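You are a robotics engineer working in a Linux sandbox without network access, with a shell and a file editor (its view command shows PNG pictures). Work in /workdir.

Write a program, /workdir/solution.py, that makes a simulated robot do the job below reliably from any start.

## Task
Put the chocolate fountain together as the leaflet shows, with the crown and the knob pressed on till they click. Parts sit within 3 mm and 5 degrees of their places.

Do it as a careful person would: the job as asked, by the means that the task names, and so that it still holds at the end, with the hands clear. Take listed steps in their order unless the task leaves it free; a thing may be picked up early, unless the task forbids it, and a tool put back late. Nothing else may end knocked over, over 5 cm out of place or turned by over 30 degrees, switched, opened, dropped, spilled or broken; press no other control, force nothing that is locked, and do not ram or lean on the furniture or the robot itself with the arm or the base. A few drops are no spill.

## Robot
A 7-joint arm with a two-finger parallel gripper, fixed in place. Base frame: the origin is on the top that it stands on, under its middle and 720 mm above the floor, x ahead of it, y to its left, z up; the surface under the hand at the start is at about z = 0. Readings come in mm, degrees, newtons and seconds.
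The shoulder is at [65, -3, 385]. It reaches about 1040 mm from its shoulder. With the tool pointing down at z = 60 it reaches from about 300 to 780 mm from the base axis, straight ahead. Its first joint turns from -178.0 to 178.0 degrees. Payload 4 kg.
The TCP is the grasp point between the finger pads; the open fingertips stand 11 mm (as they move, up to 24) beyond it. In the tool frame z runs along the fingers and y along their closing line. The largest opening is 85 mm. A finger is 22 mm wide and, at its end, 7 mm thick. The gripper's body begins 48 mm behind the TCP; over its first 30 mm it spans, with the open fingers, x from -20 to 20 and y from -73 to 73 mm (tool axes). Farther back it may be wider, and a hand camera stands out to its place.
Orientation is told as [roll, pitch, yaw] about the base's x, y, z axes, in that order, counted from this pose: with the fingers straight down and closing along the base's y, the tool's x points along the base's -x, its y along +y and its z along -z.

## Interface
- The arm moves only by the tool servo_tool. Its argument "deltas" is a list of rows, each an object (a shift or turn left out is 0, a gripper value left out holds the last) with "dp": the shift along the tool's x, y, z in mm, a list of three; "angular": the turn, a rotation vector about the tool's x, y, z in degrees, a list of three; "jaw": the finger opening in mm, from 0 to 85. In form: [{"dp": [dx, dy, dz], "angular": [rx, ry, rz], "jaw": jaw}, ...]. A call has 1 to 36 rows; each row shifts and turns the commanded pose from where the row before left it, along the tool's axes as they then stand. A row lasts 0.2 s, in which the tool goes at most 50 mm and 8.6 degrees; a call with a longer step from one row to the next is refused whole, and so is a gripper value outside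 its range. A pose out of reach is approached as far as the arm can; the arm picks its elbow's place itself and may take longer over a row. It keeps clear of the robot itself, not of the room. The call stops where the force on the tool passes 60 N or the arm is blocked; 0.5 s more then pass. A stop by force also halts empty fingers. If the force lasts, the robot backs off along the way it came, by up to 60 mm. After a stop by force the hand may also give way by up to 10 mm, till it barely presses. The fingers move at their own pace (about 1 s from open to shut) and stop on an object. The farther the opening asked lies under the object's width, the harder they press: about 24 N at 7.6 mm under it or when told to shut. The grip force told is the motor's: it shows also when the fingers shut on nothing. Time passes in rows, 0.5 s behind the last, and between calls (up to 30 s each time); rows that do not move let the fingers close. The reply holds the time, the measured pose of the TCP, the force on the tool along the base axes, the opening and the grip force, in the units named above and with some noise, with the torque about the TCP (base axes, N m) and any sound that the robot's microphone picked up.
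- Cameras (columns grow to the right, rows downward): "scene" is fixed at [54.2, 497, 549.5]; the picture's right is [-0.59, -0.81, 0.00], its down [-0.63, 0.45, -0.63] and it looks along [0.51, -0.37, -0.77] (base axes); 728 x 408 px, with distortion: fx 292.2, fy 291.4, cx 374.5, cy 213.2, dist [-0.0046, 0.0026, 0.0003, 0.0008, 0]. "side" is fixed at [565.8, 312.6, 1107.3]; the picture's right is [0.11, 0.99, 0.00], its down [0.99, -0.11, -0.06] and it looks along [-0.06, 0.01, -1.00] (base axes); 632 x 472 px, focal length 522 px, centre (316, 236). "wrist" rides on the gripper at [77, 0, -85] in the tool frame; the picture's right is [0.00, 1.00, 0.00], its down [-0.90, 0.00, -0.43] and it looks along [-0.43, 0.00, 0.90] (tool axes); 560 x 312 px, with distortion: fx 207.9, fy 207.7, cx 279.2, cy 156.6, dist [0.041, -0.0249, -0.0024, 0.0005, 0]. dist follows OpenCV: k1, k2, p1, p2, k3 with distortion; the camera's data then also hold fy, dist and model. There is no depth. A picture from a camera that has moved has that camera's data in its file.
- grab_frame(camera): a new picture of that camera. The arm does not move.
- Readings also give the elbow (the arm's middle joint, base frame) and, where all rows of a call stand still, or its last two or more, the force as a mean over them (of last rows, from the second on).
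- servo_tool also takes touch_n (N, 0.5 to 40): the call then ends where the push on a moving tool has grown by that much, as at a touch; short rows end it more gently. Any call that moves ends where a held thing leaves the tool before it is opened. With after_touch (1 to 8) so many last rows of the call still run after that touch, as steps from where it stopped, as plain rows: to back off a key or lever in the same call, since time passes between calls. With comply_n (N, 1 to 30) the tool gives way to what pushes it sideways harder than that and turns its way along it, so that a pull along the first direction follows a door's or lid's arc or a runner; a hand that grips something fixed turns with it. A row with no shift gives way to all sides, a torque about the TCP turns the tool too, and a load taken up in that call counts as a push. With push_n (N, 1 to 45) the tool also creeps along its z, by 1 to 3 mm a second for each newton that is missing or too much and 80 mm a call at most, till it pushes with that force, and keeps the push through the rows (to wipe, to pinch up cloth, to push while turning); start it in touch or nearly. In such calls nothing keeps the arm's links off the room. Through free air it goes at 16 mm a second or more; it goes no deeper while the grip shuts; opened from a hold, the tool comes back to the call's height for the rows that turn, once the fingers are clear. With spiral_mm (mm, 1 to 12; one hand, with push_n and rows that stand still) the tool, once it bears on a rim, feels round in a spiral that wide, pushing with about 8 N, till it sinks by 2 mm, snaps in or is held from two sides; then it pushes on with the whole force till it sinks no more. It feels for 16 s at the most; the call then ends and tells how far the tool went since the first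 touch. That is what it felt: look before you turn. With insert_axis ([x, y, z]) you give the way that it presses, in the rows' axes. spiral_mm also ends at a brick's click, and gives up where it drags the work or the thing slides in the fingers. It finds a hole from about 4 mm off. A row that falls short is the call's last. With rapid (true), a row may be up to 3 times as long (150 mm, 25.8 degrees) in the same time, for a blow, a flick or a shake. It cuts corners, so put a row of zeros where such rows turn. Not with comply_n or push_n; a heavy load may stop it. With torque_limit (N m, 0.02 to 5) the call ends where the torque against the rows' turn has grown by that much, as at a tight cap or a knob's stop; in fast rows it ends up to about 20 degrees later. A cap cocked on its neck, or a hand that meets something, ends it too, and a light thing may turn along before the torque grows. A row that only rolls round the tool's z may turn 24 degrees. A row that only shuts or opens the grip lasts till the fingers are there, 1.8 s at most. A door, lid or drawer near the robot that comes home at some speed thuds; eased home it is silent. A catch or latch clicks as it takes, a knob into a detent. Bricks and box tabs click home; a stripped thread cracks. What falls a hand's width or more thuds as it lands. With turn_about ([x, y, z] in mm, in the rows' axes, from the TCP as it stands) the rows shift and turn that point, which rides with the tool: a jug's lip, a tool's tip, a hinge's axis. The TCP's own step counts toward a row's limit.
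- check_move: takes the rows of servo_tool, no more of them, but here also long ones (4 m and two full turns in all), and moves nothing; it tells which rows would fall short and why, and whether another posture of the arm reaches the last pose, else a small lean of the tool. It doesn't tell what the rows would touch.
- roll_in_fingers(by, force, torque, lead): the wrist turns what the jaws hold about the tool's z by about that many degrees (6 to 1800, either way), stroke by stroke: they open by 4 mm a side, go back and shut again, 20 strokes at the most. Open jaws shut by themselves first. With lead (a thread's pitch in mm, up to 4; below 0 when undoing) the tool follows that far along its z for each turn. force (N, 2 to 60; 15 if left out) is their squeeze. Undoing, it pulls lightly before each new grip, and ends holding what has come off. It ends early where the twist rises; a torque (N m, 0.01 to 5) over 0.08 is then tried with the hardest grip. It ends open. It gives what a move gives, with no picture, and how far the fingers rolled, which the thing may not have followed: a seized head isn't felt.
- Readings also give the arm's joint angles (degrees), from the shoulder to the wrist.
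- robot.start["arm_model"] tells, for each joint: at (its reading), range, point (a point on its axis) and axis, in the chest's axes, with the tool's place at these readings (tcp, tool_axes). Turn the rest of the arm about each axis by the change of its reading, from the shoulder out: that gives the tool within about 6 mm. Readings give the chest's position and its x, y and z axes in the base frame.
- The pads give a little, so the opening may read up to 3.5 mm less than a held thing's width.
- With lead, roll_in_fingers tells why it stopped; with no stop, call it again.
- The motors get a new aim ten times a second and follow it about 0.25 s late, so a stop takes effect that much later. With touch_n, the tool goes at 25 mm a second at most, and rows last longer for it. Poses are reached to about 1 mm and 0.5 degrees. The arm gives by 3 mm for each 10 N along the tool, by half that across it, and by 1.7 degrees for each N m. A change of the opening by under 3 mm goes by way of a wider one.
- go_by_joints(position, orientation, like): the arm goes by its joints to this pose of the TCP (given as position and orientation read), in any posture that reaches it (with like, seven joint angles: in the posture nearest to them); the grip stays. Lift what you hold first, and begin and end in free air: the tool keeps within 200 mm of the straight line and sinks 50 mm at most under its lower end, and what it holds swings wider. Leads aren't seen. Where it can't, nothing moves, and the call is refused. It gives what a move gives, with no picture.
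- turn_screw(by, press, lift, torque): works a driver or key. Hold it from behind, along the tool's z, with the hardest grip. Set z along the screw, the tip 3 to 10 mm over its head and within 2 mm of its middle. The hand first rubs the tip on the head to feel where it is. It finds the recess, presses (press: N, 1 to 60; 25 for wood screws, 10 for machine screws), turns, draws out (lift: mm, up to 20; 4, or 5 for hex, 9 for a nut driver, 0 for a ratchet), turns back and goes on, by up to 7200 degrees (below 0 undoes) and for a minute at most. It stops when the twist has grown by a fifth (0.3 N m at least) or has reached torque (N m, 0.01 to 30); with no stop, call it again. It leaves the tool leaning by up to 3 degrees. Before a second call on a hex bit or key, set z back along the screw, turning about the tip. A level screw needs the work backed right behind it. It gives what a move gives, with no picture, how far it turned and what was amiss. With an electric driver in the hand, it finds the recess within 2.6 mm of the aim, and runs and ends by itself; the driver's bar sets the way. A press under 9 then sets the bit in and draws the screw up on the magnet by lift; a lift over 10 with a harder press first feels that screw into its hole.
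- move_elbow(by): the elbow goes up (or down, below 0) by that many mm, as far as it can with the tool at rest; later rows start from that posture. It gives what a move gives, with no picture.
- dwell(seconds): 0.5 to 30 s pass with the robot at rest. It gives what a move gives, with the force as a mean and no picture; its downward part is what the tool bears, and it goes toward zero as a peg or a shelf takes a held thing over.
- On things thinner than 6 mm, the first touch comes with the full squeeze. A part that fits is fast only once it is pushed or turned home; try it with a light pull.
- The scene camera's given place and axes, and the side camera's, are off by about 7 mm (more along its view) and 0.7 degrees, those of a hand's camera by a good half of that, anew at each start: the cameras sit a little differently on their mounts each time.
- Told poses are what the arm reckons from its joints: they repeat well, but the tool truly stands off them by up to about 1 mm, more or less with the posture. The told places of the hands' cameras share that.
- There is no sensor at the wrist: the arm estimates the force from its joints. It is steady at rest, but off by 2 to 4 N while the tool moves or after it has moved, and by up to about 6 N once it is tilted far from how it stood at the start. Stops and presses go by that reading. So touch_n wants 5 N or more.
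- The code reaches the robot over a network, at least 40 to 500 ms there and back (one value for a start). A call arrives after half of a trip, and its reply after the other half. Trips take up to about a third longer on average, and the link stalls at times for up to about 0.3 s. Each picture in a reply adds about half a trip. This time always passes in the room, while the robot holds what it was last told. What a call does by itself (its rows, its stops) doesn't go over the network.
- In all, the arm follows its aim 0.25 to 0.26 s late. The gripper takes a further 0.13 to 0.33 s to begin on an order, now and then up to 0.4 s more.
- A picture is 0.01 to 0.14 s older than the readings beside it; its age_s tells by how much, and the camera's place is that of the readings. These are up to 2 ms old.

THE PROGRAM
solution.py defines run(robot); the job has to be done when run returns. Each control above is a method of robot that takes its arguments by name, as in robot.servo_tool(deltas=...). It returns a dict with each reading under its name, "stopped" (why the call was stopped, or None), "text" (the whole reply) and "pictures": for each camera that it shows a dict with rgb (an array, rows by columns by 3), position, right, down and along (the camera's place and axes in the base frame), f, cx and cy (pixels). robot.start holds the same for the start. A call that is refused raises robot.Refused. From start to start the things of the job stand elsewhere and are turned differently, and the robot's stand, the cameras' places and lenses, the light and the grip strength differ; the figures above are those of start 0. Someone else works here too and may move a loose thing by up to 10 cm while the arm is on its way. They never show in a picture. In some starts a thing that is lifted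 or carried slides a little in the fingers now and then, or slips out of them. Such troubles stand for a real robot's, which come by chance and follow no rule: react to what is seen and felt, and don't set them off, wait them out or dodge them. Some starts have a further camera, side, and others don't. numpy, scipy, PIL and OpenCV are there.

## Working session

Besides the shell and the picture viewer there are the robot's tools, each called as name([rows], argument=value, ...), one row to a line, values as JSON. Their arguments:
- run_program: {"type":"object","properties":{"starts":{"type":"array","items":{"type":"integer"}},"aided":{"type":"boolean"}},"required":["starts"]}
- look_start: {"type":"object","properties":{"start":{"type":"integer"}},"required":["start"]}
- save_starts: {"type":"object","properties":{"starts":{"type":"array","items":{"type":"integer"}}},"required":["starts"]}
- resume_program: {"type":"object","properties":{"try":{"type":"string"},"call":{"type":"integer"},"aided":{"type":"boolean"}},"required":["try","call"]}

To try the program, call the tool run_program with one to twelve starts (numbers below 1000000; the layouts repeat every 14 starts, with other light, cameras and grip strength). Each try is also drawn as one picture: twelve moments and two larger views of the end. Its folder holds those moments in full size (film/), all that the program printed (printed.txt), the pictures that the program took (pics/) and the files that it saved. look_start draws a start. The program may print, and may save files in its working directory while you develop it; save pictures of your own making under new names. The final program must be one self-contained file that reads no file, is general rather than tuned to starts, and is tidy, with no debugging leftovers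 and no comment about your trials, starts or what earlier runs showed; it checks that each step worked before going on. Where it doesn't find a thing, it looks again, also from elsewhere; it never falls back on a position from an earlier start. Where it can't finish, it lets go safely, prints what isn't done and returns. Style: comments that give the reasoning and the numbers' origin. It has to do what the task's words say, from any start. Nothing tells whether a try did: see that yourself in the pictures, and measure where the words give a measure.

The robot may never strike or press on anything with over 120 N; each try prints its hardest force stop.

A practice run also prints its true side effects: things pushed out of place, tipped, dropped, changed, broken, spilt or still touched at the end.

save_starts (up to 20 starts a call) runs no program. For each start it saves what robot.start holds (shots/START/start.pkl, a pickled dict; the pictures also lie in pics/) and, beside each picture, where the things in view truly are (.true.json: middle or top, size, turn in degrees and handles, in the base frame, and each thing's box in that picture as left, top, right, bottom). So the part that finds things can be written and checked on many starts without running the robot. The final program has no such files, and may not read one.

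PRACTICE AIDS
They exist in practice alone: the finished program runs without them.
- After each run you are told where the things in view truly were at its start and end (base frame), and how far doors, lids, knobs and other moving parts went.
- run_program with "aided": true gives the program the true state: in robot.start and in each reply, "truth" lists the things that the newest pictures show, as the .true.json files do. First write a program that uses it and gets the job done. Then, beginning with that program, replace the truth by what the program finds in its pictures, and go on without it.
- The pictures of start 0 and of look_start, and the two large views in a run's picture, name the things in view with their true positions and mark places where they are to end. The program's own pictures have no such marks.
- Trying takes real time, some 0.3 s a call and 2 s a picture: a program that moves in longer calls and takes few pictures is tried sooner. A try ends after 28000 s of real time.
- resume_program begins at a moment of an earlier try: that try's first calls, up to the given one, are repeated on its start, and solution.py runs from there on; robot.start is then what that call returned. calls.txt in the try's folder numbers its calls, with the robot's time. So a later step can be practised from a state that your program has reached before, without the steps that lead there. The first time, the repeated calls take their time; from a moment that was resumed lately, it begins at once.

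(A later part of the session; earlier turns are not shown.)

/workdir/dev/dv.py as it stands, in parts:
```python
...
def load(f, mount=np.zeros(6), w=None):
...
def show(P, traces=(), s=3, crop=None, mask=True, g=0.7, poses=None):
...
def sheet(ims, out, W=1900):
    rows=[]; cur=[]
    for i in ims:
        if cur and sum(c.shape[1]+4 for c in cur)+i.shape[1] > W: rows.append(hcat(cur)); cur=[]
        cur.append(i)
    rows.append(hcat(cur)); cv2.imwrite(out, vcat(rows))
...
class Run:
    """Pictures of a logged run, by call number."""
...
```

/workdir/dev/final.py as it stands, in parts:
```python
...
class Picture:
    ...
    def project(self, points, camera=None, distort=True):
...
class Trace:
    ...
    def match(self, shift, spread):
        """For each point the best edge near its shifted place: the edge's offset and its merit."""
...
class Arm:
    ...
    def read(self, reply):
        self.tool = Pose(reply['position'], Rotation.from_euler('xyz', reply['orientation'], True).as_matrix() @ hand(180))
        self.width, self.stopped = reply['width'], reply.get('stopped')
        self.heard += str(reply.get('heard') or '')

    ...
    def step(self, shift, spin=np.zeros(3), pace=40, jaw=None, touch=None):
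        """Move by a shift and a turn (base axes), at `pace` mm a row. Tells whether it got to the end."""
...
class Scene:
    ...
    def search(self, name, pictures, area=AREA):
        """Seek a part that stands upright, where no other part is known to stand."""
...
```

```bash
cd /workdir && n=$(grep -n 'TROUBLE the crown slipped' runs/016_start40/log.txt | head -1 | cut -d: -f1); sed -n "$((n-4)),$((n+95))p" runs/016_start40/log.txt | grep -v 'fit base\|fit basin' | cut -c1-200
```

```text
      HEARD thud
      STOPPED stopped in row 7: the held thing left the tool; the commanded pose is now the measured one
  #211 t341 step[-89.1 299.1 100.6] {'pace': 32, 'jaw': None} p[452.3 228.4 261.6] err[46.9 -159.7 -54.8] [0.0 0.2 -5.2] F[0 -0 2] w0.0 stopped in row 7: the held thing left the tool; the commande [-1
  #212 grip 71.2 w71.6 g0.1 moved[1.1 -2.1 -0.7] F[-1 1 2]
TROUBLE the crown slipped out of the fingers
INSPECT
  #213 t344 step[0.0 0.0 17.1] {'pace': 48} p[453.6 226.5 278.4] err[0.2 0.2 0.4] [0.0 0.0 0.0] F[-1 -0 1] w71.6  
  #214 t347 step[-20.6 156.1 -0.4] {'pace': 48, 'jaw': 85} p[433.1 383.1 278.3] err[0.1 0.5 0.3] [-0.1 -0.3 -0.3] F[1 0 -0] w85.2  [58 37 22 80 -14 66 -66]
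  #215 t348 step[-0.1 -0.5 -59.0] {} p[433.5 381.6 219.0] err[0.5 -1.0 -0.3] [0.2 -0.0 0.2] F[-1 -1 -0] w85.2  
  #216 LOOK
LOOK_FOR crown
  #217 t350 step[0.0 0.0 59.0] {'pace': 48} p[433.1 381.7 278.8] err[-0.4 0.1 0.8] [0.1 -0.1 0.1] F[-0 -0 0] w85.2  
  #218 t352 step[116.6 -220.7 -0.8] {'pace': 48, 'jaw': 85} p[549.3 160.5 276.9] err[-0.4 -0.5 -1.1] [-0.2 -0.4 -0.2] F[0 0 1] w85.2  [15 28 -3 95 -1 46 14]
  #219 LOOK
  #220 t354 step[-55.7 95.2 1.1] {'pace': 48, 'jaw': 85} p[492.9 256.1 278.5] err[-0.7 0.4 0.5] [-0.3 0.1 0.1] F[-1 -1 0] w85.2  [29 27 -3 97 2 46 -1]
  #221 LOOK
  #222 t356 step[-55.4 94.2 -0.5] {'pace': 48, 'jaw': 85} p[438.7 350.1 277.6] err[1.2 -0.2 -0.4] [0.2 0.0 -0.0] F[-1 -0 -0] w85.2  [42 28 -2 95 4 47 -16]
  #223 LOOK
CANDIDATES crown ['0.33 [569.0 133.6 26.6] tilt[-56.4 -2.0]', '0.30 [486.4 362.4 21.9] tilt[-47.7 28.1]', '0.30 [493.9 212.3 18.5] tilt[1.7 -55.2]']  TRUE[462.0 301.0] z[-18.0, 62.0] yaw52.0 tilt74
  #224 t367 step[108.3 -172.7 0.4] {'pace': 48, 'jaw': 85} p[545.8 176.9 278.2] err[-1.2 -0.5 0.2] [0.2 0.2 0.2] F[-1 1 0] w85.2  [20 34 0 83 -0 63 1]
  #225 t369 step[1.2 0.5 -161.2] {} p[547.4 178.3 117.2] err[0.4 0.9 0.2] [-0.3 -0.1 -0.3] F[-0 0 1] w85.2  [20 48 1 91 -0 41 -0]
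  #226 LOOK
  #227 t371 step[0.0 0.0 160.8] {'pace': 48} p[547.4 177.9 278.8] err[0.0 -0.4 0.8] [-0.1 -0.1 -0.0] F[-0 -1 1] w85.2  [20 34 0 83 0 63 -0]
  #228 t372 step[30.4 -85.1 -0.8] {'pace': 48, 'jaw': 85} p[577.4 92.1 277.1] err[-0.4 -0.7 -0.9] [0.2 -0.0 -0.3] F[-1 -0 0] w85.2  
  #229 t374 step[0.4 0.7 -160.1] {} p[577.8 93.3 116.7] err[0.0 0.5 -0.3] [0.1 0.4 0.3] F[-0 -0 1] w85.2  [10 49 0 89 -0 42 10]
  #230 LOOK
CANDIDATES crown ['0.46 [579.8 137.3 19.7] tilt[-53.4 -1.7]', '0.35 [550.1 153.1 30.1] tilt[-52.6 -1.8]', '0.33 [580.2 111.5 18.2] tilt[-53.7 -1.2]']  TRUE[462.0 301.0] z[-18.0, 62.0] yaw52.0 tilt74
  #231 t378 step[0.0 0.0 161.3] {'pace': 48} p[577.2 93.3 278.8] err[-0.6 0.0 0.8] [0.0 -0.1 -0.0] F[-1 -1 1] w85.2  [11 36 1 81 -1 64 11]
  #232 t382 step[-114.5 221.3 -0.8] {'pace': 48, 'jaw': 85} p[464.7 315.3 277.4] err[2.0 0.7 -0.6] [0.2 -0.7 -0.3] F[-0 -0 1] w85.2  [2 44 -39 81 2 64 96]
  #233 t383 step[-2.0 -0.7 -150.0] {} p[462.5 314.6 127.2] err[-0.2 -0.0 -0.2] [0.1 -0.0 0.2] F[-1 -1 1] w85.2  [4 58 -35 88 6 47 99]
  #234 LOOK
  #235 t385 step[0.0 0.0 150.8] {'pace': 48} p[462.4 313.8 277.9] err[-0.1 -0.8 -0.1] [-0.0 -0.1 -0.0] F[-1 -0 0] w85.2  [2 44 -38 81 1 65 97]
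  #236 t387 step[69.2 58.7 0.1] {'pace': 48, 'jaw': 85} p[532.3 373.1 278.3] err[0.7 0.6 0.3] [-0.4 0.5 0.1] F[0 0 2] w85.2  
  #237 t388 step[-0.7 -0.6 -150.9] {} p[532.4 372.2 127.7] err[0.8 -0.3 0.3] [0.1 -0.1 0.2] F[0 -1 1] w85.2  [11 65 -34 65 6 60 98]
  #238 LOOK
CANDIDATES crown []  TRUE[462.0 301.0] z[-18.0, 62.0] yaw52.0 tilt74
  #239 t391 step[0.0 0.0 150.3] {'pace': 48} p[532.0 372.4 278.7] err[-0.4 0.2 0.7] [0.1 -0.3 -0.2] F[-1 -0 1] w85.2  [12 54 -36 58 4 76 94]
  #240 t395 step[-47.9 -127.5 -0.7] {'pace': 48, 'jaw': 85} p[482.7 245.4 277.3] err[-1.4 0.5 -0.7] [0.6 -0.1 -0.1] F[0 0 0] w85.2  [30 31 0 90 -1 59 -9]
  #241 t397 step[1.4 -0.5 -167.3] {} p[485.0 245.1 109.8] err[0.9 0.2 -0.2] [-0.1 -0.4 0.1] F[-1 -2 0] w85.2  [30 46 0 98 -0 36 -10]
  #242 LOOK
  #243 t399 step[0.0 0.0 168.2] {'pace': 48} p[483.5 244.4 278.3] err[-1.5 -0.7 0.3] [0.0 -0.1 -0.0] F[-0 0 0] w85.2  [30 31 0 89 0 59 -10]
  #244 t400 step[31.3 -84.1 -0.3] {'pace': 48, 'jaw': 85} p[514.6 160.2 278.1] err[-0.2 -0.1 0.1] [0.1 0.1 -0.3] F[-1 -0 0] w85.2  
  #245 t402 step[0.2 0.1 -168.1] {} p[515.8 160.8 109.9] err[1.0 0.5 -0.1] [-0.2 0.2 0.1] F[-1 -1 1] w85.2  [20 46 2 99 -2 35 2]
  #246 LOOK
CANDIDATES crown ['0.26 [486.2 221.1 36.4] tilt[1.3 -52.6]', '0.24 [475.1 186.7 13.3] tilt[1.9 -52.4]']  TRUE[462.0 301.0] z[-18.0, 62.0] yaw52.0 tilt74
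PICKED crown True [579.8 137.3 19.7] tilt[-53.4 -1.7]  TRUE[462.0 301.0] z[-18.0, 62.0] yaw52.0 tilt74
FETCH crown
  #248 t407 step[0.0 0.0 168.1] {'pace': 48} p[514.7 160.5 278.5] err[-1.1 -0.3 0.5] [-0.1 -0.1 -0.1] F[-0 0 -0] w85.2  [20 30 2 90 -1 59 1]
  #249 t409 step[41.1 -24.0 -0.5] {'pace': 48, 'jaw': 85} p[555.5 136.7 277.6] err[-0.3 0.2 -0.4] [0.1 0.3 0.1] F[-1 0 2] w85.2  
  #250 t411 step[0.3 -0.2 -190.7] {'jaw': np.float64(71.6)} p[557.0 136.5 87.0] err[1.2 -0.0 0.1] [-0.1 -0.1 0.0] F[-2 -2 1] w72.4  [48 61 31 132 0 -48 -40]
  #251 LOOK
      fit crown [251] q0.16 n194 sh1.00 [576.2 136.2 19.6] tilt[-52.7 -0.6] d[-3.6 -1.1 -0.1] TRUE[462.0 301.0] z[-18.0, 62.0] yaw52.0 tilt74
LOOK_FOR crown
  #252 t413 step[0.0 0.0 191.0] {'pace': 48} p[556.4 136.5 277.7] err[-0.6 0.0 -0.3] [-0.0 0.0 0.1] F[-0 -0 2] w72.4  [57 26 42 131 5 -14 -28]
  #253 t416 step[90.5 -95.2 0.3] {'pace': 48, 'jaw': 85} p[645.7 40.2 277.7] err[-1.2 -1.1 -0.3] [0.3 0.2 0.0] F[-1 0 -1] w85.2  [-4 38 -11 79 6 54 8]
  #254 LOOK
  #255 t417 step[-27.0 107.4 0.3] {'pace': 48, 'jaw': 85} p[619.8 147.9 278.5] err[1.1 0.3 0.5] [-0.3 -0.1 -0.0] F[-2 -1 1] w85.2  [10 36 -9 81 7 53 -6]
  #256 LOOK
  #257 t419 step[-29.3 106.0 -0.5] {'pace': 48, 'jaw': 85} p[590.6 254.1 278.5] err[0.1 0.2 0.5] [-0.4 -0.0 -0.0] F[-1 -2 1] w85.2  [22 38 -8 79 9 55 -18]
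  #258 LOOK
CANDIDATES crown ['0.41 [635.4 112.8 23.5] tilt[-55.0 0.5]', '0.38 [635.4 58.5 23.9] tilt[-54.8 0.8]', '0.38 [447.5 206.6 24.4] tilt[1.9 -55.9]']  TRUE[462.0 301.0] z[-18.0, 62.0] yaw52.0 tilt74
  #259 t430 step[31.0 -95.9 -0.5] {'pace': 48, 'jaw': 85} p[621.3 158.2 277.7] err[-0.3 -0.0 -0.3] [0.8 -0.4 -0.1] F[-0 0 1] w85.2  [12 43 -8 67 5 70 -9]
  #260 t432 step[0.3 0.0 -162.4] {} p[621.5 157.5 114.9] err[-0.1 -0.7 -0.4] [-0.4 0.1 0.0] F[-0 0 1] w85.2  [13 55 -6 75 6 50 -10]
  #261 LOOK
  #262 t434 step[0.0 0.0 163.1] {'pace': 48} p[621.3 158.3 279.3] err[-0.2 0.8 1.3] [0.0 -0.2 -0.1] F[-1 -0 0] w85.2  [13 43 -6 66 5 71 -9]
  #263 t436 step[15.9 -88.7 -1.3] {'pace': 48, 'jaw': 85} p[637.5 68.6 277.7] err[0.3 -1.0 -0.3] [0.1 0.0 -0.1] F[-1 -1 1] w85.2  
  #264 t438 step[-0.3 1.0 -162.4] {} p[637.4 70.1 114.8] err[0.2 0.5 -0.5] [0.0 0.3 0.4] F[-0 -0 0] w85.2  [3 55 -6 75 7 50 -1]
  #265 LOOK
CANDIDATES crown ['0.47 [653.6 126.0 20.3] tilt[-53.6 -0.3]', '0.40 [632.8 120.2 33.8] tilt[-53.0 0.2]', '0.38 [641.3 98.9 21.9] tilt[-51.5 -0.8]']  TRUE[462.0 301.0] z[-18.0, 62.0] yaw52.0 tilt74
  #266 t441 step[0.0 0.0 163.2] {'pace': 48} p[637.2 70.1 278.3] err[-0.2 0.0 0.3] [-0.1 -0.1 0.0] F[-0 -0 0] w85.2  [3 43 -7 66 5 71 0]
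  #267 t442 step[-15.6 33.8 -0.3] {'pace': 48, 'jaw': 85} p[621.4 104.1 278.1] err[-0.2 0.2 0.1] [-0.1 0.2 -0.2] F[0 -0 1] w85.2  
  #268 t444 step[0.2 -0.2 -162.4] {} p[622.3 104.2 115.5] err[0.7 0.3 -0.2] [0.0 -0.2 -0.1] F[-1 -0 1] w85.2  [7 54 -6 78 6 48 -5]
  #269 LOOK
  #270 t446 step[0.0 0.0 162.5] {'pace': 48} p[621.5 103.8 278.8] err[-0.8 -0.4 0.8] [0.0 -0.1 -0.1] F[-1 -2 0] w85.2  [7 41 -7 70 5 69 -4]
  #271 t447 step[15.7 -88.5 -0.8] {'pace': 48, 'jaw': 85} p[636.9 15.4 277.8] err[-0.3 0.1 -0.2] [0.2 0.1 0.3] F[-0 -0 1] w85.2  
  #272 t449 step[0.3 -0.1 -162.1] {} p[637.8 15.5 115.5] err[0.6 0.2 -0.2] [0.0 -0.1 -0.1] F[1 0 1] w85.2  [-2 54 -6 77 7 49 4]
  #273 LOOK
CANDIDATES crown ['0.53 [653.9 104.5 20.9] tilt[-54.1 -0.1]', '0.48 [653.5 83.1 19.6] tilt[-54.1 -0.1]', '0.46 [653.9 118.7 20.6] tilt[-54.1 0.0]']  TRUE[462.0 301.0] z[-18.0, 62.0] yaw52.0 tilt74
  #274 t454 step[0.0 0.0 162.5] {'pace': 48} p[636.3 15.1 278.1] err[-1.5 -0.4 0.1] [0.0 -0.1 -0.1] F[0 0 -0] w85.2  [-2 42 -7 68 5 69 5]
  #275 t456 step[-206.1 221.6 -0.1] {'pace': 48, 'jaw': 85} p[432.3 238.2 277.8] err[2.1 1.5 -0.2] [-0.2 -0.0 0.3] F[-1 -1 1] w85.2  [22 27 -15 98 8 56 -10]
  #276 t458 step[-2.1 -1.5 -162.4] {} p[430.7 235.8 115.1] err[0.5 -0.9 -0.3] [-0.3 0.1 -0.2] F[-0 -1 1] w85.2  [26 43 -10 107 13 31 -15]
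  #277 LOOK
  #278 t460 step[0.0 0.0 162.9] {'pace': 48} p[430.3 236.9 278.6] err[-0.4 1.1 0.6] [0.2 -0.1 -0.0] F[-0 -0 1] w85.2  [22 26 -14 98 8 56 -10]
  #279 t462 step[44.9 -78.2 -0.6] {'pace': 48, 'jaw': 85} p[475.1 158.0 278.0] err[-0.1 -0.7 0.0] [0.1 0.2 -0.1] F[0 -1 0] w85.2  
  #280 t463 step[0.1 0.7 -162.6] {} p[475.9 159.2 115.1] err[0.7 0.5 -0.3] [-0.0 -0.0 -0.0] F[-0 1 1] w85.2  [14 43 -10 106 13 32 -3]
  #281 LOOK
CANDIDATES crown ['0.38 [446.7 204.3 27.5] tilt[2.2 -57.1]', '0.30 [468.0 205.7 31.2] tilt[1.7 -57.2]', '0.26 [437.7 220.2 36.7] tilt[1.6 -52.0]']  TRUE[462.0 301.0] z[-18.0, 62.0] yaw52.0 tilt74
PICKED crown True [653.9 104.5 20.9] tilt[-54.1 -0.1]  TRUE[462.0 301.0] z[-18.0, 62.0] yaw52.0 tilt74
  #283 t468 step[0.0 0.0 162.9] {'pace': 48} p[474.8 158.8 277.9] err[-1.1 -0.4 -0.1] [-0.0 -0.1 -0.0] F[0 0 -0] w85.2  [10 27 -15 98 8 56 2]
  #284 t470 step[154.9 -54.3 0.1] {'pace': 48, 'jaw': 85} p[629.3 104.1 278.7] err[-0.4 -0.4 0.7] [-0.0 0.2 0.1] F[-2 0 1] w85.2  [39 29 31 120 16 -10 -34]
  #285 t472 step[0.4 0.4 -191.0] {'jaw': np.float64(71.6)} p[631.2 104.0 87.4] err[1.5 -0.5 -0.3] [-0.1 -0.3 -0.0] F[-0 -0 1] w72.4  [38 60 30 122 5 -40 -37]
  #286 LOOK
      fit crown [286] q0.09 n183 sh1.00 [647.3 103.8 21.6] tilt[-54.4 0.5] d[-6.6 -0.7 0.7] TRUE[462.0 301.0] z[-18.0, 62.0] yaw52.0 tilt74
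LOOK_FOR crown
  #287 t474 step[0.0 0.0 190.6] {'pace': 48} p[629.7 103.9 278.2] err[-1.5 -0.1 0.2] [-0.1 0.1 0.0] F[-1 -1 2] w72.4  [39 29 31 120 13 -10 -31]
  #288 t476 step[59.2 -104.9 -0.2] {'pace': 48, 'jaw': 85} p[688.9 -1.9 278.6] err[-0.0 -0.9 0.6] [-0.1 -0.0 -0.0] F[-1 -1 1] w85.2  [-10 40 -14 76 8 50 5]
  #289 LOOK
  #290 t478 step[-19.1 109.3 -0.6] {'pace': 48, 'jaw': 85} p[669.6 108.0 277.6] err[-0.2 0.6 -0.4] [-0.2 -0.0 0.0] F[-1 -1 2] w85.2  [4 38 -11 79 10 49 -7]
```

```bash
cd /workdir && cat > /tmp/v.py <<'EOF'
exec(open('/workdir/dev/dv.py').read())
R=Run('016_start40'); ims=[]
for n in (219,221,223,230,234,238):
    P=R[n]; im=show(P,s=1,mask=False) if 0 else cv2.resize((255*(P.raw[:,:,::-1]/255.)**0.7).astype(np.uint8),None,fx=1.6,fy=1.6,interpolation=cv2.INTER_CUBIC)
    u,v=P.project(np.array([462,301,22.]))*1.6; cv2.circle(im,(int(u),int(v)),60,(0,255,255),1); ims.append(im[::-1,::-1].copy())
sheet(ims,'/workdir/v/a.png',1850)
m=pickle.load(open('/workdir/shots/0/start.pkl','rb'))['arm_model']
print([j['range'] for j in m['joints']] if 'joints' in m else m)
EOF
python3 /tmp/v.py
```

```text
{'at': [57.18, 26.09, -6.39, 87.24, 3.02, 66.83, 115.85], 'range': [[-175.0, 175.0], [-126.0, 126.0], [-175.0, 175.0], [2.0, 145.0], [-175.0, 175.0], [-117.0, 117.0], [-175.0, 175.0]], 'point': [[60.0, 0.0, -128.3], [64.5, -2.9, 0.0], [120.0, 71.4, 189.0], [164.5, 152.1, 378.2], [242.5, 327.4, 296.6], [284.8, 415.1, 254.9], [284.6, 415.2, 87.5]], 'axis': [[0.0, 0.0, 1.0], [-0.8404, 0.542, 0.0], [-0.2384, -0.3696, -0.8981], [-0.8894, 0.4546, 0.049], [-0.4012, -0.8273, 0.3933], [-0.8997, 0.4365, 0.0004], [0.0003, -0.0003, 1.0]], 'slides': [False, False, False, False, False, False, False], 'tcp': [284.5, 415.3, -54.6], 'tool_axes': [[-1.0, 0.0006, 0.0003], [0.0006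, 1.0, 0.0003], [-0.0003, 0.0003, -1.0]]}
```

View /workdir/v/a.png

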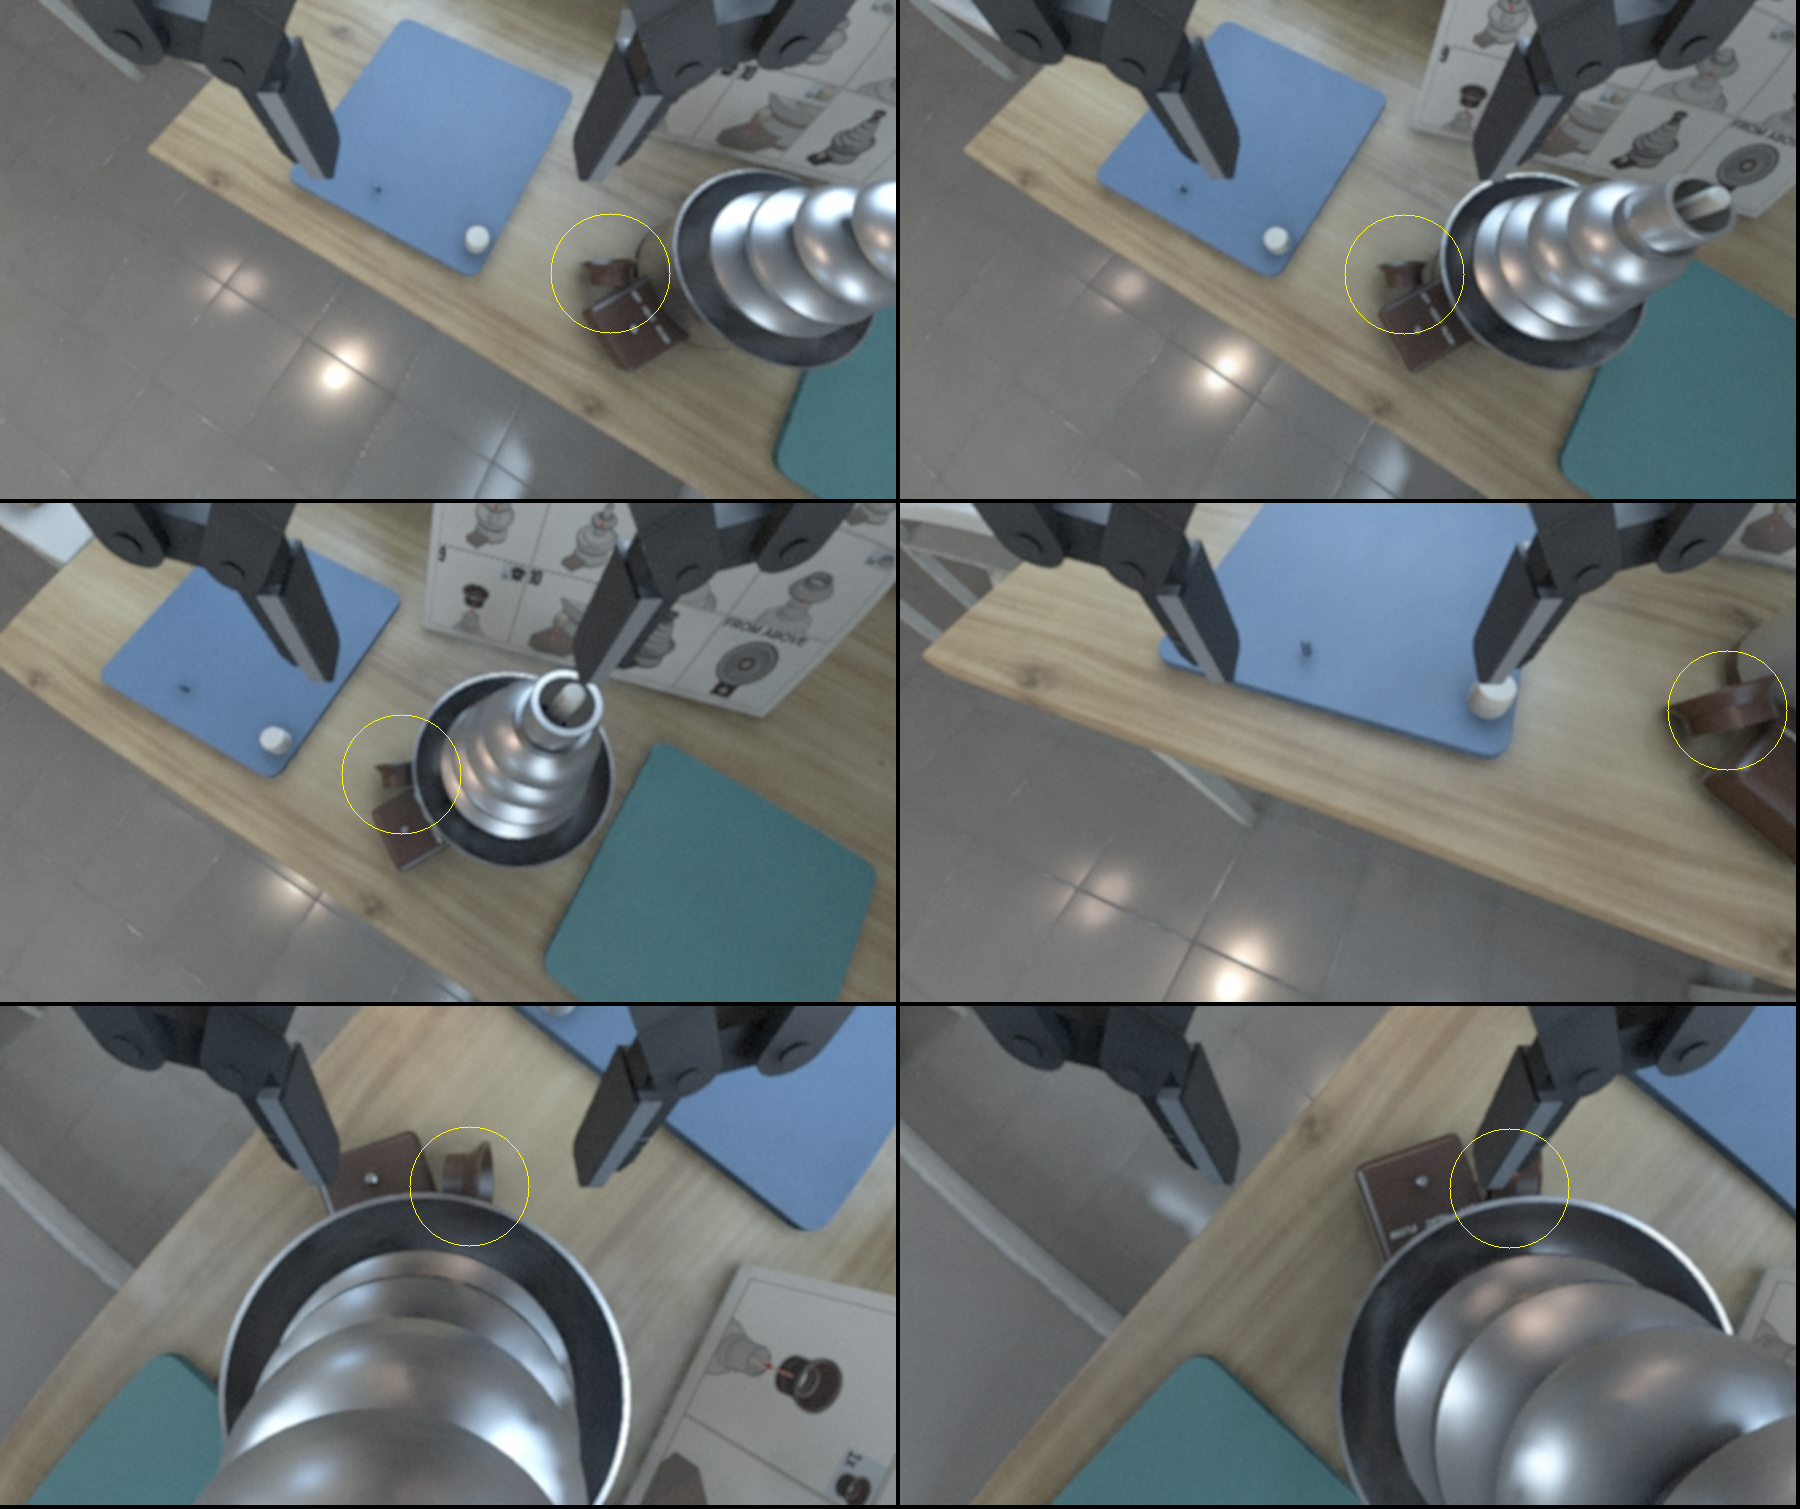

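```bash
cd /workdir && cat > /tmp/s.py <<'EOF'
import glob,re
for f in sorted(glob.glob('/workdir/runs/01[56]*/log.txt')):
    L=open(f).read().split('\n')
    for i,l in enumerate(L):
        m=re.match(r'TROUBLE the (.*) slipped',l)
        if not m: continue
        st=[x for x in L[i-4:i] if ' step[' in x][-1]
        p=re.search(r' p(\[[^]]*\])',st).group(1); s=re.search(r'step(\[[^]]*\])',st).group(1)
        nx=next((x for x in L[i:] if re.match('FALLEN|PICKED',x)),'')
        print(f.split('/')[-2],m.group(1),'at',p,'step',s,'->',re.sub(r'yaw\S+','',nx)[6:].replace(m.group(1),''))
EOF
python3 /tmp/s.py; for s in 35 43 47 49; do grep -h -E 'GAP 2[0-9]|GAP 9|does not sit' -B4 runs/016_start$s/log.txt | grep -E 'GAP|fit .* tier|fit tower|TROUBLE' | cut -c1-150 | head -8; done
```

```text
015_start35 basin at [369.5 266.3 138.9] step [13.5 275.0 -0.4] ->   True [365.6 135.0 8.2] tilt[0.1 0.0]  TRUE[366.0 135.0] z[9.0, 45.0]  tilt0
015_start38 large tier at [486.1 730.8 270.8] step [0.0 0.0 219.8] ->   True [491.2 740.4 7.8] tilt[0.5 -0.0]  TRUE[491.0 739.0] z[9.0, 34.0]  tilt0
015_start38 crown at [506.1 93.6 236.3] step [0.0 0.0 176.4] ->   True [513.3 137.5 7.3] tilt[-2.0 -0.7]  TRUE[513.0 137.0] z[9.0, 33.0]  tilt0
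015_start38 crown at [478.1 163.6 295.3] step [101.4 -241.1 6.5] ->   True [459.9 302.2 25.7] tilt[-26.3 23.4]  TRUE[502.0 82.0] z[-2.0, 78.0]  tilt109
016_start35 basin at [358.8 56.8 139.4] step [0.0 0.0 77.2] ->   True [360.5 57.0 8.2] tilt[0.0 0.0]  TRUE[361.0 56.0] z[9.0, 45.0]  tilt0
016_start35 smallest tier at [338.8 704.6 288.6] step [0.0 0.0 221.7] ->   True [341.9 715.9 7.6] tilt[0.0 0.0]  TRUE[343.0 716.0] z[9.0, 34.0]  tilt0
016_start38 smallest tier at [341.9 742.9 223.8] step [0.0 0.0 221.5] ->   True [328.9 742.4 8.0] tilt[0.0 0.0]  TRUE[329.0 742.0] z[9.0, 34.0]  tilt0
016_start38 smallest tier at [368.7 525.5 293.6] step [73.1 -398.3 0.1] ->   True [353.3 629.1 8.8] tilt[0.0 0.0]  TRUE[354.0 628.0] z[9.0, 34.0]  tilt0
016_start40 crown at [452.3 228.4 261.6] step [-89.1 299.1 100.6] ->   True [579.8 137.3 19.7] tilt[-53.4 -1.7]  TRUE[462.0 301.0] z[-18.0, 62.0]  tilt74
016_start41 large tier at [461.1 726.3 288.4] step [0.0 0.0 221.9] ->   True [467.2 734.3 7.9] tilt[0.0 0.0]  TRUE[468.0 735.0] z[9.0, 34.0]  tilt0
016_start42 largest tier at [349.8 564.7 70.4] step [0.0 0.0 25.0] ->   True [345.1 573.5 8.6] tilt[0.0 0.0]  TRUE[345.0 573.0] z[9.0, 34.0]  tilt0
016_start42 largest tier at [348.6 405.4 292.5] step [-1.4 -237.9 -0.1] ->   True [348.9 539.7 8.5] tilt[0.0 0.0]  TRUE[348.0 540.0] z[9.0, 34.0]  tilt0
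016_start43 largest tier at [354.6 594.2 282.8] step [0.0 0.0 219.1] ->   True [347.1 601.3 8.7] tilt[0.0 0.0]  TRUE[345.0 601.0] z[9.0, 34.0]  tilt0
016_start44 smallest tier at [337.1 731.2 293.1] step [0.0 0.0 220.6] ->   True [334.2 741.4 7.8] tilt[0.0 0.0]  TRUE[334.0 741.0] z[9.0, 34.0]  tilt0
016_start47 auger at [394.7 304.9 295.2] step [-163.8 375.1 31.4] ->   True [443.7 196.6 -0.6] tilt[0.0 0.0]  TRUE[445.0 197.0] z[0.0, 166.0]  tilt0
016_start47 largest tier at [326.0 599.5 216.0] step [0.0 0.0 218.6] ->   True [319.3 604.2 8.6] tilt[0.0 0.0]  TRUE[320.0 604.0] z[9.0, 34.0]  tilt0
      fit tower [195] q0.69 n83 sh0.59 [373.7 329.2 63.3] tilt[0.0 0.0] d[0.3 0.1 0.0] TRUE[374.0 329.0] z[64.0, 229.0] yaw53.0 tilt0
   GAP 26.9 az 20 off [0.0 0.0 0.0] lateral [0.6 0.2]
      fit tower [201] q0.66 n98 sh0.72 [373.8 329.1 63.4] tilt[0.0 0.0] d[0.1 -0.1 0.1] TRUE[374.0 329.0] z[64.0, 229.0] yaw53.0 tilt0
   GAP 26.1 az 20 off [0.0 0.0 0.0] lateral [-0.2 -0.2]
      fit tower [207] q0.63 n94 sh0.73 [374.2 329.4 63.3] tilt[0.0 0.0] d[0.4 0.2 0.0] TRUE[375.0 329.0] z[64.0, 229.0] yaw53.0 tilt0
   GAP 26.8 az 20 off [0.9 0.3 0.0] lateral [1.5 0.8]
   GAP 26.6 az 20 off [-0.9 -0.3 0.0] lateral [-0.7 -0.7]
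      fit tower [220] q0.71 n70 sh0.54 [378.2 331.1 63.6] tilt[0.0 0.0] d[1.7 1.0 0.3] TRUE[377.0 330.0] z[64.0, 231.0] yaw54.0 tilt1
   GAP 29.3 az 50 off [0.0 0.0 0.0] lateral [-0.3 0.8]
      fit tower [231] q0.53 n82 sh0.60 [350.0 408.7 63.3] tilt[0.0 0.0] d[0.3 0.0 0.0] TRUE[351.0 409.0] z[64.0, 229.0] yaw59.0 tilt0
   GAP 29.2 az 60 off [0.0 0.0 0.0] lateral [1.3 -0.3]
      fit smallest tier [195] q0.36 n191 sh0.85 [371.6 328.4 182.9] tilt[-0.1 -0.3] d[-2.3 -2.1 -0.4] TRUE[374.0 330.0] z[184.0, 209.0] yaw-81.0 tilt0
TROUBLE the smallest tier does not sit right
```

```bash
cd /workdir && awk '/TAKEN small tier/{f=1} /FETCH smallest/{f=0} f' runs/016_start35/log.txt | grep -v "fit small tier" | cut -c1-175 | head -48; echo; grep -B3 -A1 'does not sit' runs/016_start49/log.txt | cut -c1-170; grep -A12 'GAP' runs/016_start49/log.txt | grep -B8 'does not sit' | cut -c1-150 | head -5; grep -B3 -A3 'TROUBLE the auger sl' runs/016_start47/log.txt | cut -c1-200
```

```text
TAKEN small tier az 40 [-20.3 0.0 35.1] tilt[40.5 -0.0]
  #190 t356 step[0.0 0.0 220.9] {'pace': 32} p[480.3 560.2 292.5] err[-0.2 0.0 0.2] [-0.0 0.4 0.1] F[0 4 -4] w44.9  [87 44 48 95 -71 17 41]
  #191 t360 step[-116.8 -234.2 -0.4] {'pace': 32, 'jaw': None} p[362.9 326.6 291.5] err[-0.6 0.6 -0.6] [-0.1 -0.5 -0.1] F[1 4 -2] w44.9  [126 43 87 137 -102 17 59]
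  #192 t361 step[0.6 -0.6 -13.1] {'pace': 25, 'touch': None} p[364.1 326.3 278.4] err[0.6 0.3 -0.0] [0.2 0.2 -0.1] F[1 2 -1] w44.9  
  #193 LOOK
   HELD [-19.5 0.1 35.3] change [0.8 0.1 0.2] [0.0 -0.0 0.0]
      fit tower [193] q0.49 n79 sh0.62 [373.5 329.0 63.3] tilt[0.0 0.0] d[0.1 -0.5 -0.0] TRUE[374.0 329.0] z[64.0, 229.0] yaw53.0 tilt0
  #194 t364 step[-1.2 -1.0 -46.4] {'pace': 25, 'touch': 8} p[363.5 325.0 232.3] err[0.6 -0.3 0.3] [-0.2 0.1 0.2] F[2 4 -2] w44.9  
  #195 LOOK
   HELD [-20.4 -0.5 35.2] change [-1.0 -0.7 -0.1] [0.0 0.3 0.0]
      fit tower [195] q0.69 n83 sh0.59 [373.7 329.2 63.3] tilt[0.0 0.0] d[0.3 0.1 0.0] TRUE[374.0 329.0] z[64.0, 229.0] yaw53.0 tilt0
  #196 t366 step[0.8 0.2 -4.7] {'pace': 4, 'touch': 7} p[363.3 325.2 226.8] err[-1.0 0.0 -0.8] [0.1 -0.2 0.2] F[0 2 -2] w44.9  
  #197 t367 step[1.0 -0.0 -0.7] {'touch': 7} p[364.4 325.1 226.8] err[0.1 -0.1 0.7] [-0.1 0.2 -0.2] F[0 3 -2] w44.9  
  #198 t369 step[-0.1 0.1 -40.2] {'pace': 3, 'touch': 7} p[365.0 325.5 221.6] err[0.7 0.3 35.0] [-0.1 0.2 -0.2] F[-0 3 -1] w44.5 stopped in row 5: the force on the tool change
   GAP 26.9 az 20 off [0.0 0.0 0.0] lateral [0.6 0.2]
  #199 t370 step[0.0 0.0 13.1] {'pace': 6} p[364.9 325.6 234.7] err[-0.1 0.1 0.0] [0.1 0.0 0.1] F[1 3 -3] w44.5  
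  #200 t372 step[-0.6 -0.4 -2.1] {'pace': 25, 'touch': 8} p[363.6 325.4 233.2] err[-0.7 0.2 0.6] [0.0 -0.3 -0.1] F[1 3 -3] w44.5  
  #201 LOOK
   HELD [-22.2 -0.4 33.9] change [-1.8 0.1 -1.2] [-0.0 -0.2 -0.0]
      fit tower [201] q0.66 n98 sh0.72 [373.8 329.1 63.4] tilt[0.0 0.0] d[0.1 -0.1 0.1] TRUE[374.0 329.0] z[64.0, 229.0] yaw53.0 tilt0
  #202 t374 step[2.6 0.5 -5.2] {'pace': 4, 'touch': 7} p[366.6 325.4 227.7] err[0.4 -0.5 -0.3] [-0.1 -0.1 0.3] F[0 4 -2] w44.5  
  #203 t374 step[-0.4 0.5 -1.2] {'touch': 7} p[366.4 325.8 226.6] err[0.2 -0.1 0.1] [-0.2 0.4 -0.3] F[0 4 -2] w44.5  
  #204 t377 step[-0.2 0.1 -39.6] {'pace': 3, 'touch': 7} p[366.2 325.9 221.2] err[0.0 -0.0 34.2] [-0.2 0.3 -0.2] F[0 3 -2] w44.5 stopped in row 5: the force on the tool change
   GAP 26.1 az 20 off [0.0 0.0 0.0] lateral [-0.2 -0.2]
  #205 t378 step[0.0 0.0 13.9] {'pace': 6} p[366.3 326.0 235.6] err[0.1 0.1 0.5] [0.6 -0.3 -0.0] F[-0 3 -3] w44.5  
  #206 t379 step[-0.1 -0.1 -2.6] {'pace': 25, 'touch': 8} p[365.8 326.1 232.0] err[-0.4 0.2 -1.0] [-0.3 0.0 0.4] F[-0 2 -2] w44.5  
  #207 LOOK
   HELD [-22.6 -0.2 33.4] change [-0.4 0.2 -0.5] [-0.0 0.2 -0.0]
      fit tower [207] q0.63 n94 sh0.73 [374.2 329.4 63.3] tilt[0.0 0.0] d[0.4 0.2 0.0] TRUE[375.0 329.0] z[64.0, 229.0] yaw53.0 tilt0
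  #208 t381 step[2.4 0.8 -4.0] {'pace': 4, 'touch': 7} p[368.6 326.9 228.0] err[0.4 -0.0 0.0] [-0.2 0.3 -0.2] F[0 3 -2] w44.5  
  #209 t382 step[-0.4 0.0 -1.5] {'touch': 7} p[368.1 326.9 226.9] err[-0.1 -0.0 0.4] [0.3 -0.1 -0.1] F[0 3 -2] w44.5  
  #210 t384 step[0.1 0.0 -39.9] {'pace': 3, 'touch': 7} p[368.7 327.2 221.8] err[0.5 0.3 34.8] [0.3 -0.1 -0.1] F[-0 3 -0] w44.5 stopped in row 5: the force on the tool changed
   GAP 26.8 az 20 off [0.9 0.3 0.0] lateral [1.5 0.8]
  #211 t386 step[0.0 0.0 13.2] {'pace': 6} p[367.9 326.9 235.0] err[-0.8 -0.3 0.0] [0.1 0.0 -0.0] F[2 3 -2] w44.5  
  #212 t387 step[-0.6 -0.3 -2.0] {'pace': 25, 'touch': 8} p[367.7 326.9 232.7] err[0.4 0.3 -0.3] [-0.2 -0.2 -0.1] F[0 3 -2] w44.5  
  #213 LOOK
   HELD [-22.5 -0.3 33.6] change [0.1 -0.1 0.2] [0.0 -0.1 0.0]
      fit tower [213] q0.62 n103 sh0.79 [376.6 330.1 63.3] tilt[0.0 0.0] d[2.4 0.7 -0.0] TRUE[376.0 330.0] z[64.0, 230.0] yaw54.0 tilt1
  #214 t389 step[0.8 -0.1 -4.7] {'pace': 4, 'touch': 7} p[368.8 326.3 228.0] err[0.3 -0.5 -0.0] [-0.1 -0.1 0.4] F[1 3 -2] w44.5  
  #215 t390 step[-0.3 0.5 -1.5] {'touch': 7} p[367.5 327.6 226.8] err[-1.0 0.8 0.3] [-0.1 -0.1 -0.1] F[1 3 -1] w44.5  
  #216 t391 step[1.0 -0.8 -1.8] {'touch': 7} p[369.0 326.4 224.7] err[0.5 -0.4 -0.3] [-0.1 -0.1 -0.1] F[1 3 -1] w44.5  
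  #217 t392 step[-0.5 0.4 -37.7] {'pace': 3, 'touch': 7} p[368.7 326.5 221.6] err[0.2 -0.3 34.6] [-0.1 -0.1 -0.1] F[0 4 -1] w44.5 stopped in row 4: the force on the tool chang
   GAP 26.6 az 20 off [-0.9 -0.3 0.0] lateral [-0.7 -0.7]
  #218 t394 step[0.0 0.0 13.4] {'pace': 6} p[368.7 326.0 235.0] err[0.0 -0.5 -0.0] [0.0 0.0 0.0] F[0 3 -2] w44.5  
  #219 t395 step[0.7 1.2 -2.0] {'pace': 25, 'touch': 8} p[369.9 327.1 232.9] err[0.5 -0.1 -0.1] [0.3 0.1 0.2] F[0 3 -1] w44.5  
  #220 LOOK
   HELD [-21.6 -0.5 33.9] change [1.0 -0.1 0.2] [0.1 -7.2 0.1]
      fit tower [220] q0.71 n70 sh0.54 [378.2 331.1 63.6] tilt[0.0 0.0] d[1.7 1.0 0.3] TRUE[377.0 330.0] z[64.0, 231.0] yaw54.0 tilt1

  #194 t337 step[-0.1 0.3 60.0] {'pace': 15} p[363.1 328.2 286.3] err[-0.3 1.5 0.1] [0.0 0.0 0.0] F[1 -1 -0] w58.5  
  #195 LOOK
      fit smallest tier [195] q0.36 n191 sh0.85 [371.6 328.4 182.9] tilt[-0.1 -0.3] d[-2.3 -2.1 -0.4] TRUE[374.0 330.0] z[184.0, 209.0] yaw-81.0 tilt0
TROUBLE the smallest tier does not sit right
INSPECT
      fit smallest tier [176] q0.60 n240 sh1.00 [336.5 714.6 7.8] tilt[0.0 0.0] d[-0.9 -0.3 -0.2] TRUE[337.0 715.0] z[9.0, 34.0] yaw1.0 tilt0
--
   GAP 1.2 az 20 off [0.0 0.0 0.0] lateral [1.2 -0.1]
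  #192 t334 step[0.0 0.0 2.5] {} p[363.6 326.5 225.1] err[-0.5 -0.1 -0.8] [-0.1 -0.0 0.0] F[2 -1 -0] w40.2  
  #193 grip 58.2 w58.5 g0.0 moved[-0.1 -0.1 1.1] F[2 -0 -0]
      STOPPED stopped in row 12: the held thing left the tool; the commanded pose is now the measured one
  #63 t129 step[-163.8 375.1 31.4] {'pace': 32, 'jaw': None} p[394.7 304.9 295.2] err[44.7 -103.9 -10.3] [-0.1 0.0 5.2] F[2 0 0] w0.0 stopped in row 12: the held thing left the tool; the command [71 3
  #64 grip 28.1 w28.0 g0.1 moved[0.8 -0.9 0.2] F[1 0 0]
TROUBLE the auger slipped out of the fingers
INSPECT
  #65 t132 step[-21.5 96.6 -17.4] {'pace': 48, 'jaw': 85} p[373.3 400.4 276.9] err[-0.7 -0.2 -1.1] [-0.1 -0.2 -0.1] F[3 0 1] w85.1  [79 39 46 86 -29 67 -48]
  #66 t134 step[0.7 0.2 -117.6] {} p[374.8 400.1 160.0] err[0.8 -0.5 0.7] [0.1 -0.1 -0.0] F[1 -0 2] w85.1  [75 48 40 93 -37 52 -42]
```

```bash
cd /workdir && awk '/TAKEN small tier/{f=1} /FETCH smallest/{f=0} f' runs/016_start35/log.txt | grep -E "fit small tier|GAP" | cut -c7-150 | head -24; python3 - <<'EOF'
import glob,pickle,collections
import numpy as np
C=collections.defaultdict(list)
for f in sorted(glob.glob('/workdir/runs/013_*/drops.pkl')):
    for d in pickle.load(open(f,'rb')):
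        t=d['truth']; C[d['name']].append(f"f{d['f']:.1f}:"+(f"t{t['tilt']}z{t['centre'][2]:.0f}" if t else 'None'))
for k,v in C.items(): print(k,*sorted(v))
EOF
```

```text
fit small tier [193] q0.61 n216 sh0.70 [374.5 330.2 239.7] tilt[0.2 -0.2] d[0.7 0.2 0.4] TRUE[375.0 330.0] z[240.0, 266.0] yaw-21.0 tilt1
fit small tier [193] q0.61 n216 sh0.70 [374.5 330.2 239.7] tilt[0.2 -0.2] d[0.7 0.2 0.4] TRUE[375.0 330.0] z[240.0, 266.0] yaw-21.0 tilt1
fit small tier [193] q0.61 n214 sh0.69 [374.5 330.2 239.7] tilt[0.3 -0.3] d[0.7 0.2 0.4] TRUE[375.0 330.0] z[240.0, 266.0] yaw-21.0 tilt1
fit small tier [195] q0.69 n210 sh0.66 [373.1 329.0 193.0] tilt[-0.2 0.0] d[-1.0 0.3 -0.6] TRUE[374.0 329.0] z[194.0, 219.0] yaw-21.0 tilt0
fit small tier [195] q0.69 n212 sh0.67 [373.1 328.9 193.0] tilt[-0.1 0.0] d[-0.9 0.3 -0.6] TRUE[374.0 329.0] z[194.0, 219.0] yaw-21.0 tilt0
fit small tier [195] q0.70 n207 sh0.65 [373.0 329.1 193.0] tilt[-0.1 0.3] d[-1.0 0.5 -0.6] TRUE[374.0 329.0] z[194.0, 219.0] yaw-21.0 tilt0
 26.9 az 20 off [0.0 0.0 0.0] lateral [0.6 0.2]
fit small tier [201] q0.58 n195 sh0.61 [371.3 328.5 193.5] tilt[-0.1 0.1] d[-2.0 -0.9 -0.4] TRUE[374.0 329.0] z[188.0, 226.0] yaw-22.0 tilt6
fit small tier [201] q0.54 n223 sh0.69 [372.5 328.8 199.1] tilt[-1.1 -0.3] d[-0.8 -0.5 5.2] TRUE[374.0 329.0] z[188.0, 226.0] yaw-22.0 tilt6
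fit small tier [201] q0.68 n190 sh0.66 [372.4 328.5 194.4] tilt[6.1 2.0] d[-0.9 -0.8 0.5] TRUE[374.0 329.0] z[188.0, 226.0] yaw-22.0 tilt6
 26.1 az 20 off [0.0 0.0 0.0] lateral [-0.2 -0.2]
fit small tier [207] q0.59 n199 sh0.63 [372.8 328.8 192.3] tilt[-0.2 0.2] d[-0.6 -0.4 0.0] TRUE[376.0 330.0] z[186.0, 226.0] yaw-21.0 tilt7
fit small tier [207] q0.59 n199 sh0.63 [372.8 328.7 192.4] tilt[-0.2 0.2] d[-0.5 -0.4 0.1] TRUE[376.0 330.0] z[186.0, 226.0] yaw-21.0 tilt7
fit small tier [207] q0.70 n174 sh0.61 [373.9 328.9 193.1] tilt[6.3 2.4] d[0.6 -0.2 0.8] TRUE[376.0 330.0] z[186.0, 226.0] yaw-21.0 tilt7
 26.8 az 20 off [0.9 0.3 0.0] lateral [1.5 0.8]
fit small tier [213] q0.56 n217 sh0.68 [374.9 329.7 193.0] tilt[-0.1 0.2] d[0.2 0.2 -0.0] TRUE[378.0 331.0] z[187.0, 227.0] yaw-22.0 tilt7
fit small tier [213] q0.56 n217 sh0.68 [374.9 329.7 193.0] tilt[-0.0 0.2] d[0.2 0.2 -0.0] TRUE[378.0 331.0] z[187.0, 227.0] yaw-22.0 tilt7
fit small tier [213] q0.70 n167 sh0.59 [376.0 330.0 193.8] tilt[6.5 2.2] d[1.2 0.4 0.8] TRUE[378.0 331.0] z[187.0, 227.0] yaw-22.0 tilt7
 26.6 az 20 off [-0.9 -0.3 0.0] lateral [-0.7 -0.7]
fit small tier [220] q0.52 n218 sh0.69 [376.7 330.3 192.7] tilt[0.4 -0.2] d[-0.3 0.0 -0.5] TRUE[380.0 331.0] z[187.0, 227.0] yaw-21.0 tilt7
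fit small tier [220] q0.52 n218 sh0.69 [376.7 330.3 192.7] tilt[0.4 -0.2] d[-0.3 0.0 -0.5] TRUE[380.0 331.0] z[187.0, 227.0] yaw-21.0 tilt7
fit small tier [220] q0.70 n167 sh0.59 [377.7 330.7 193.7] tilt[6.9 2.1] d[0.7 0.4 0.5] TRUE[380.0 331.0] z[187.0, 227.0] yaw-21.0 tilt7
 27.9 az 20 off [-0.3 0.9 0.0] lateral [-0.1 0.1]
fit small tier [225] q0.56 n167 sh0.59 [378.0 330.4 192.4] tilt[0.4 -0.1] d[-0.1 -0.4 -0.3] TRUE[379.0 331.0] z[193.0, 219.0] yaw-22.0 tilt1
basin f0.3:t0z27 f0.7:t180z27 f0.8:t180z27
auger f0.3:t80z19 f0.3:t90z-708 f0.3:t90z21 f0.4:t90z-708 f0.4:t90z-708 f0.6:t90z12 f0.9:t30z152 f1.0:t94z16
tower f0.1:t0z92 f0.2:t95z-696 f0.3:t0z92 f0.5:t96z33 f0.6:t0z83 f0.9:t88z30 f0.9:t95z-696
crown f0.3:t74z23 f0.5:t0z21 f0.5:t180z21 f0.5:t74z23 f0.6:t0z21 f0.6:t169z17 f0.6:t23z28 f0.8:t0z12 f0.9:t180z12 f1.0:t0z72
knob f0.1:t0z19 f0.2:t0z19 f0.3:t0z19 f0.5:t0z10 f0.5:t90z13 f0.7:t90z13 f0.8:t0z40 f0.9:t28z44
largest tier f0.4:t0z22 f0.4:t0z22 f0.6:t0z22 f0.6:t0z22
large tier f0.1:t0z22 f0.4:t0z22 f0.8:t0z13 f0.8:t0z13
small tier f0.4:t0z22 f0.6:t2z23 f0.7:t0z13 f0.7:t15z27
smallest tier f0.1:t0z22 f0.2:t0z22 f0.2:t0z22 f0.3:t0z22
```

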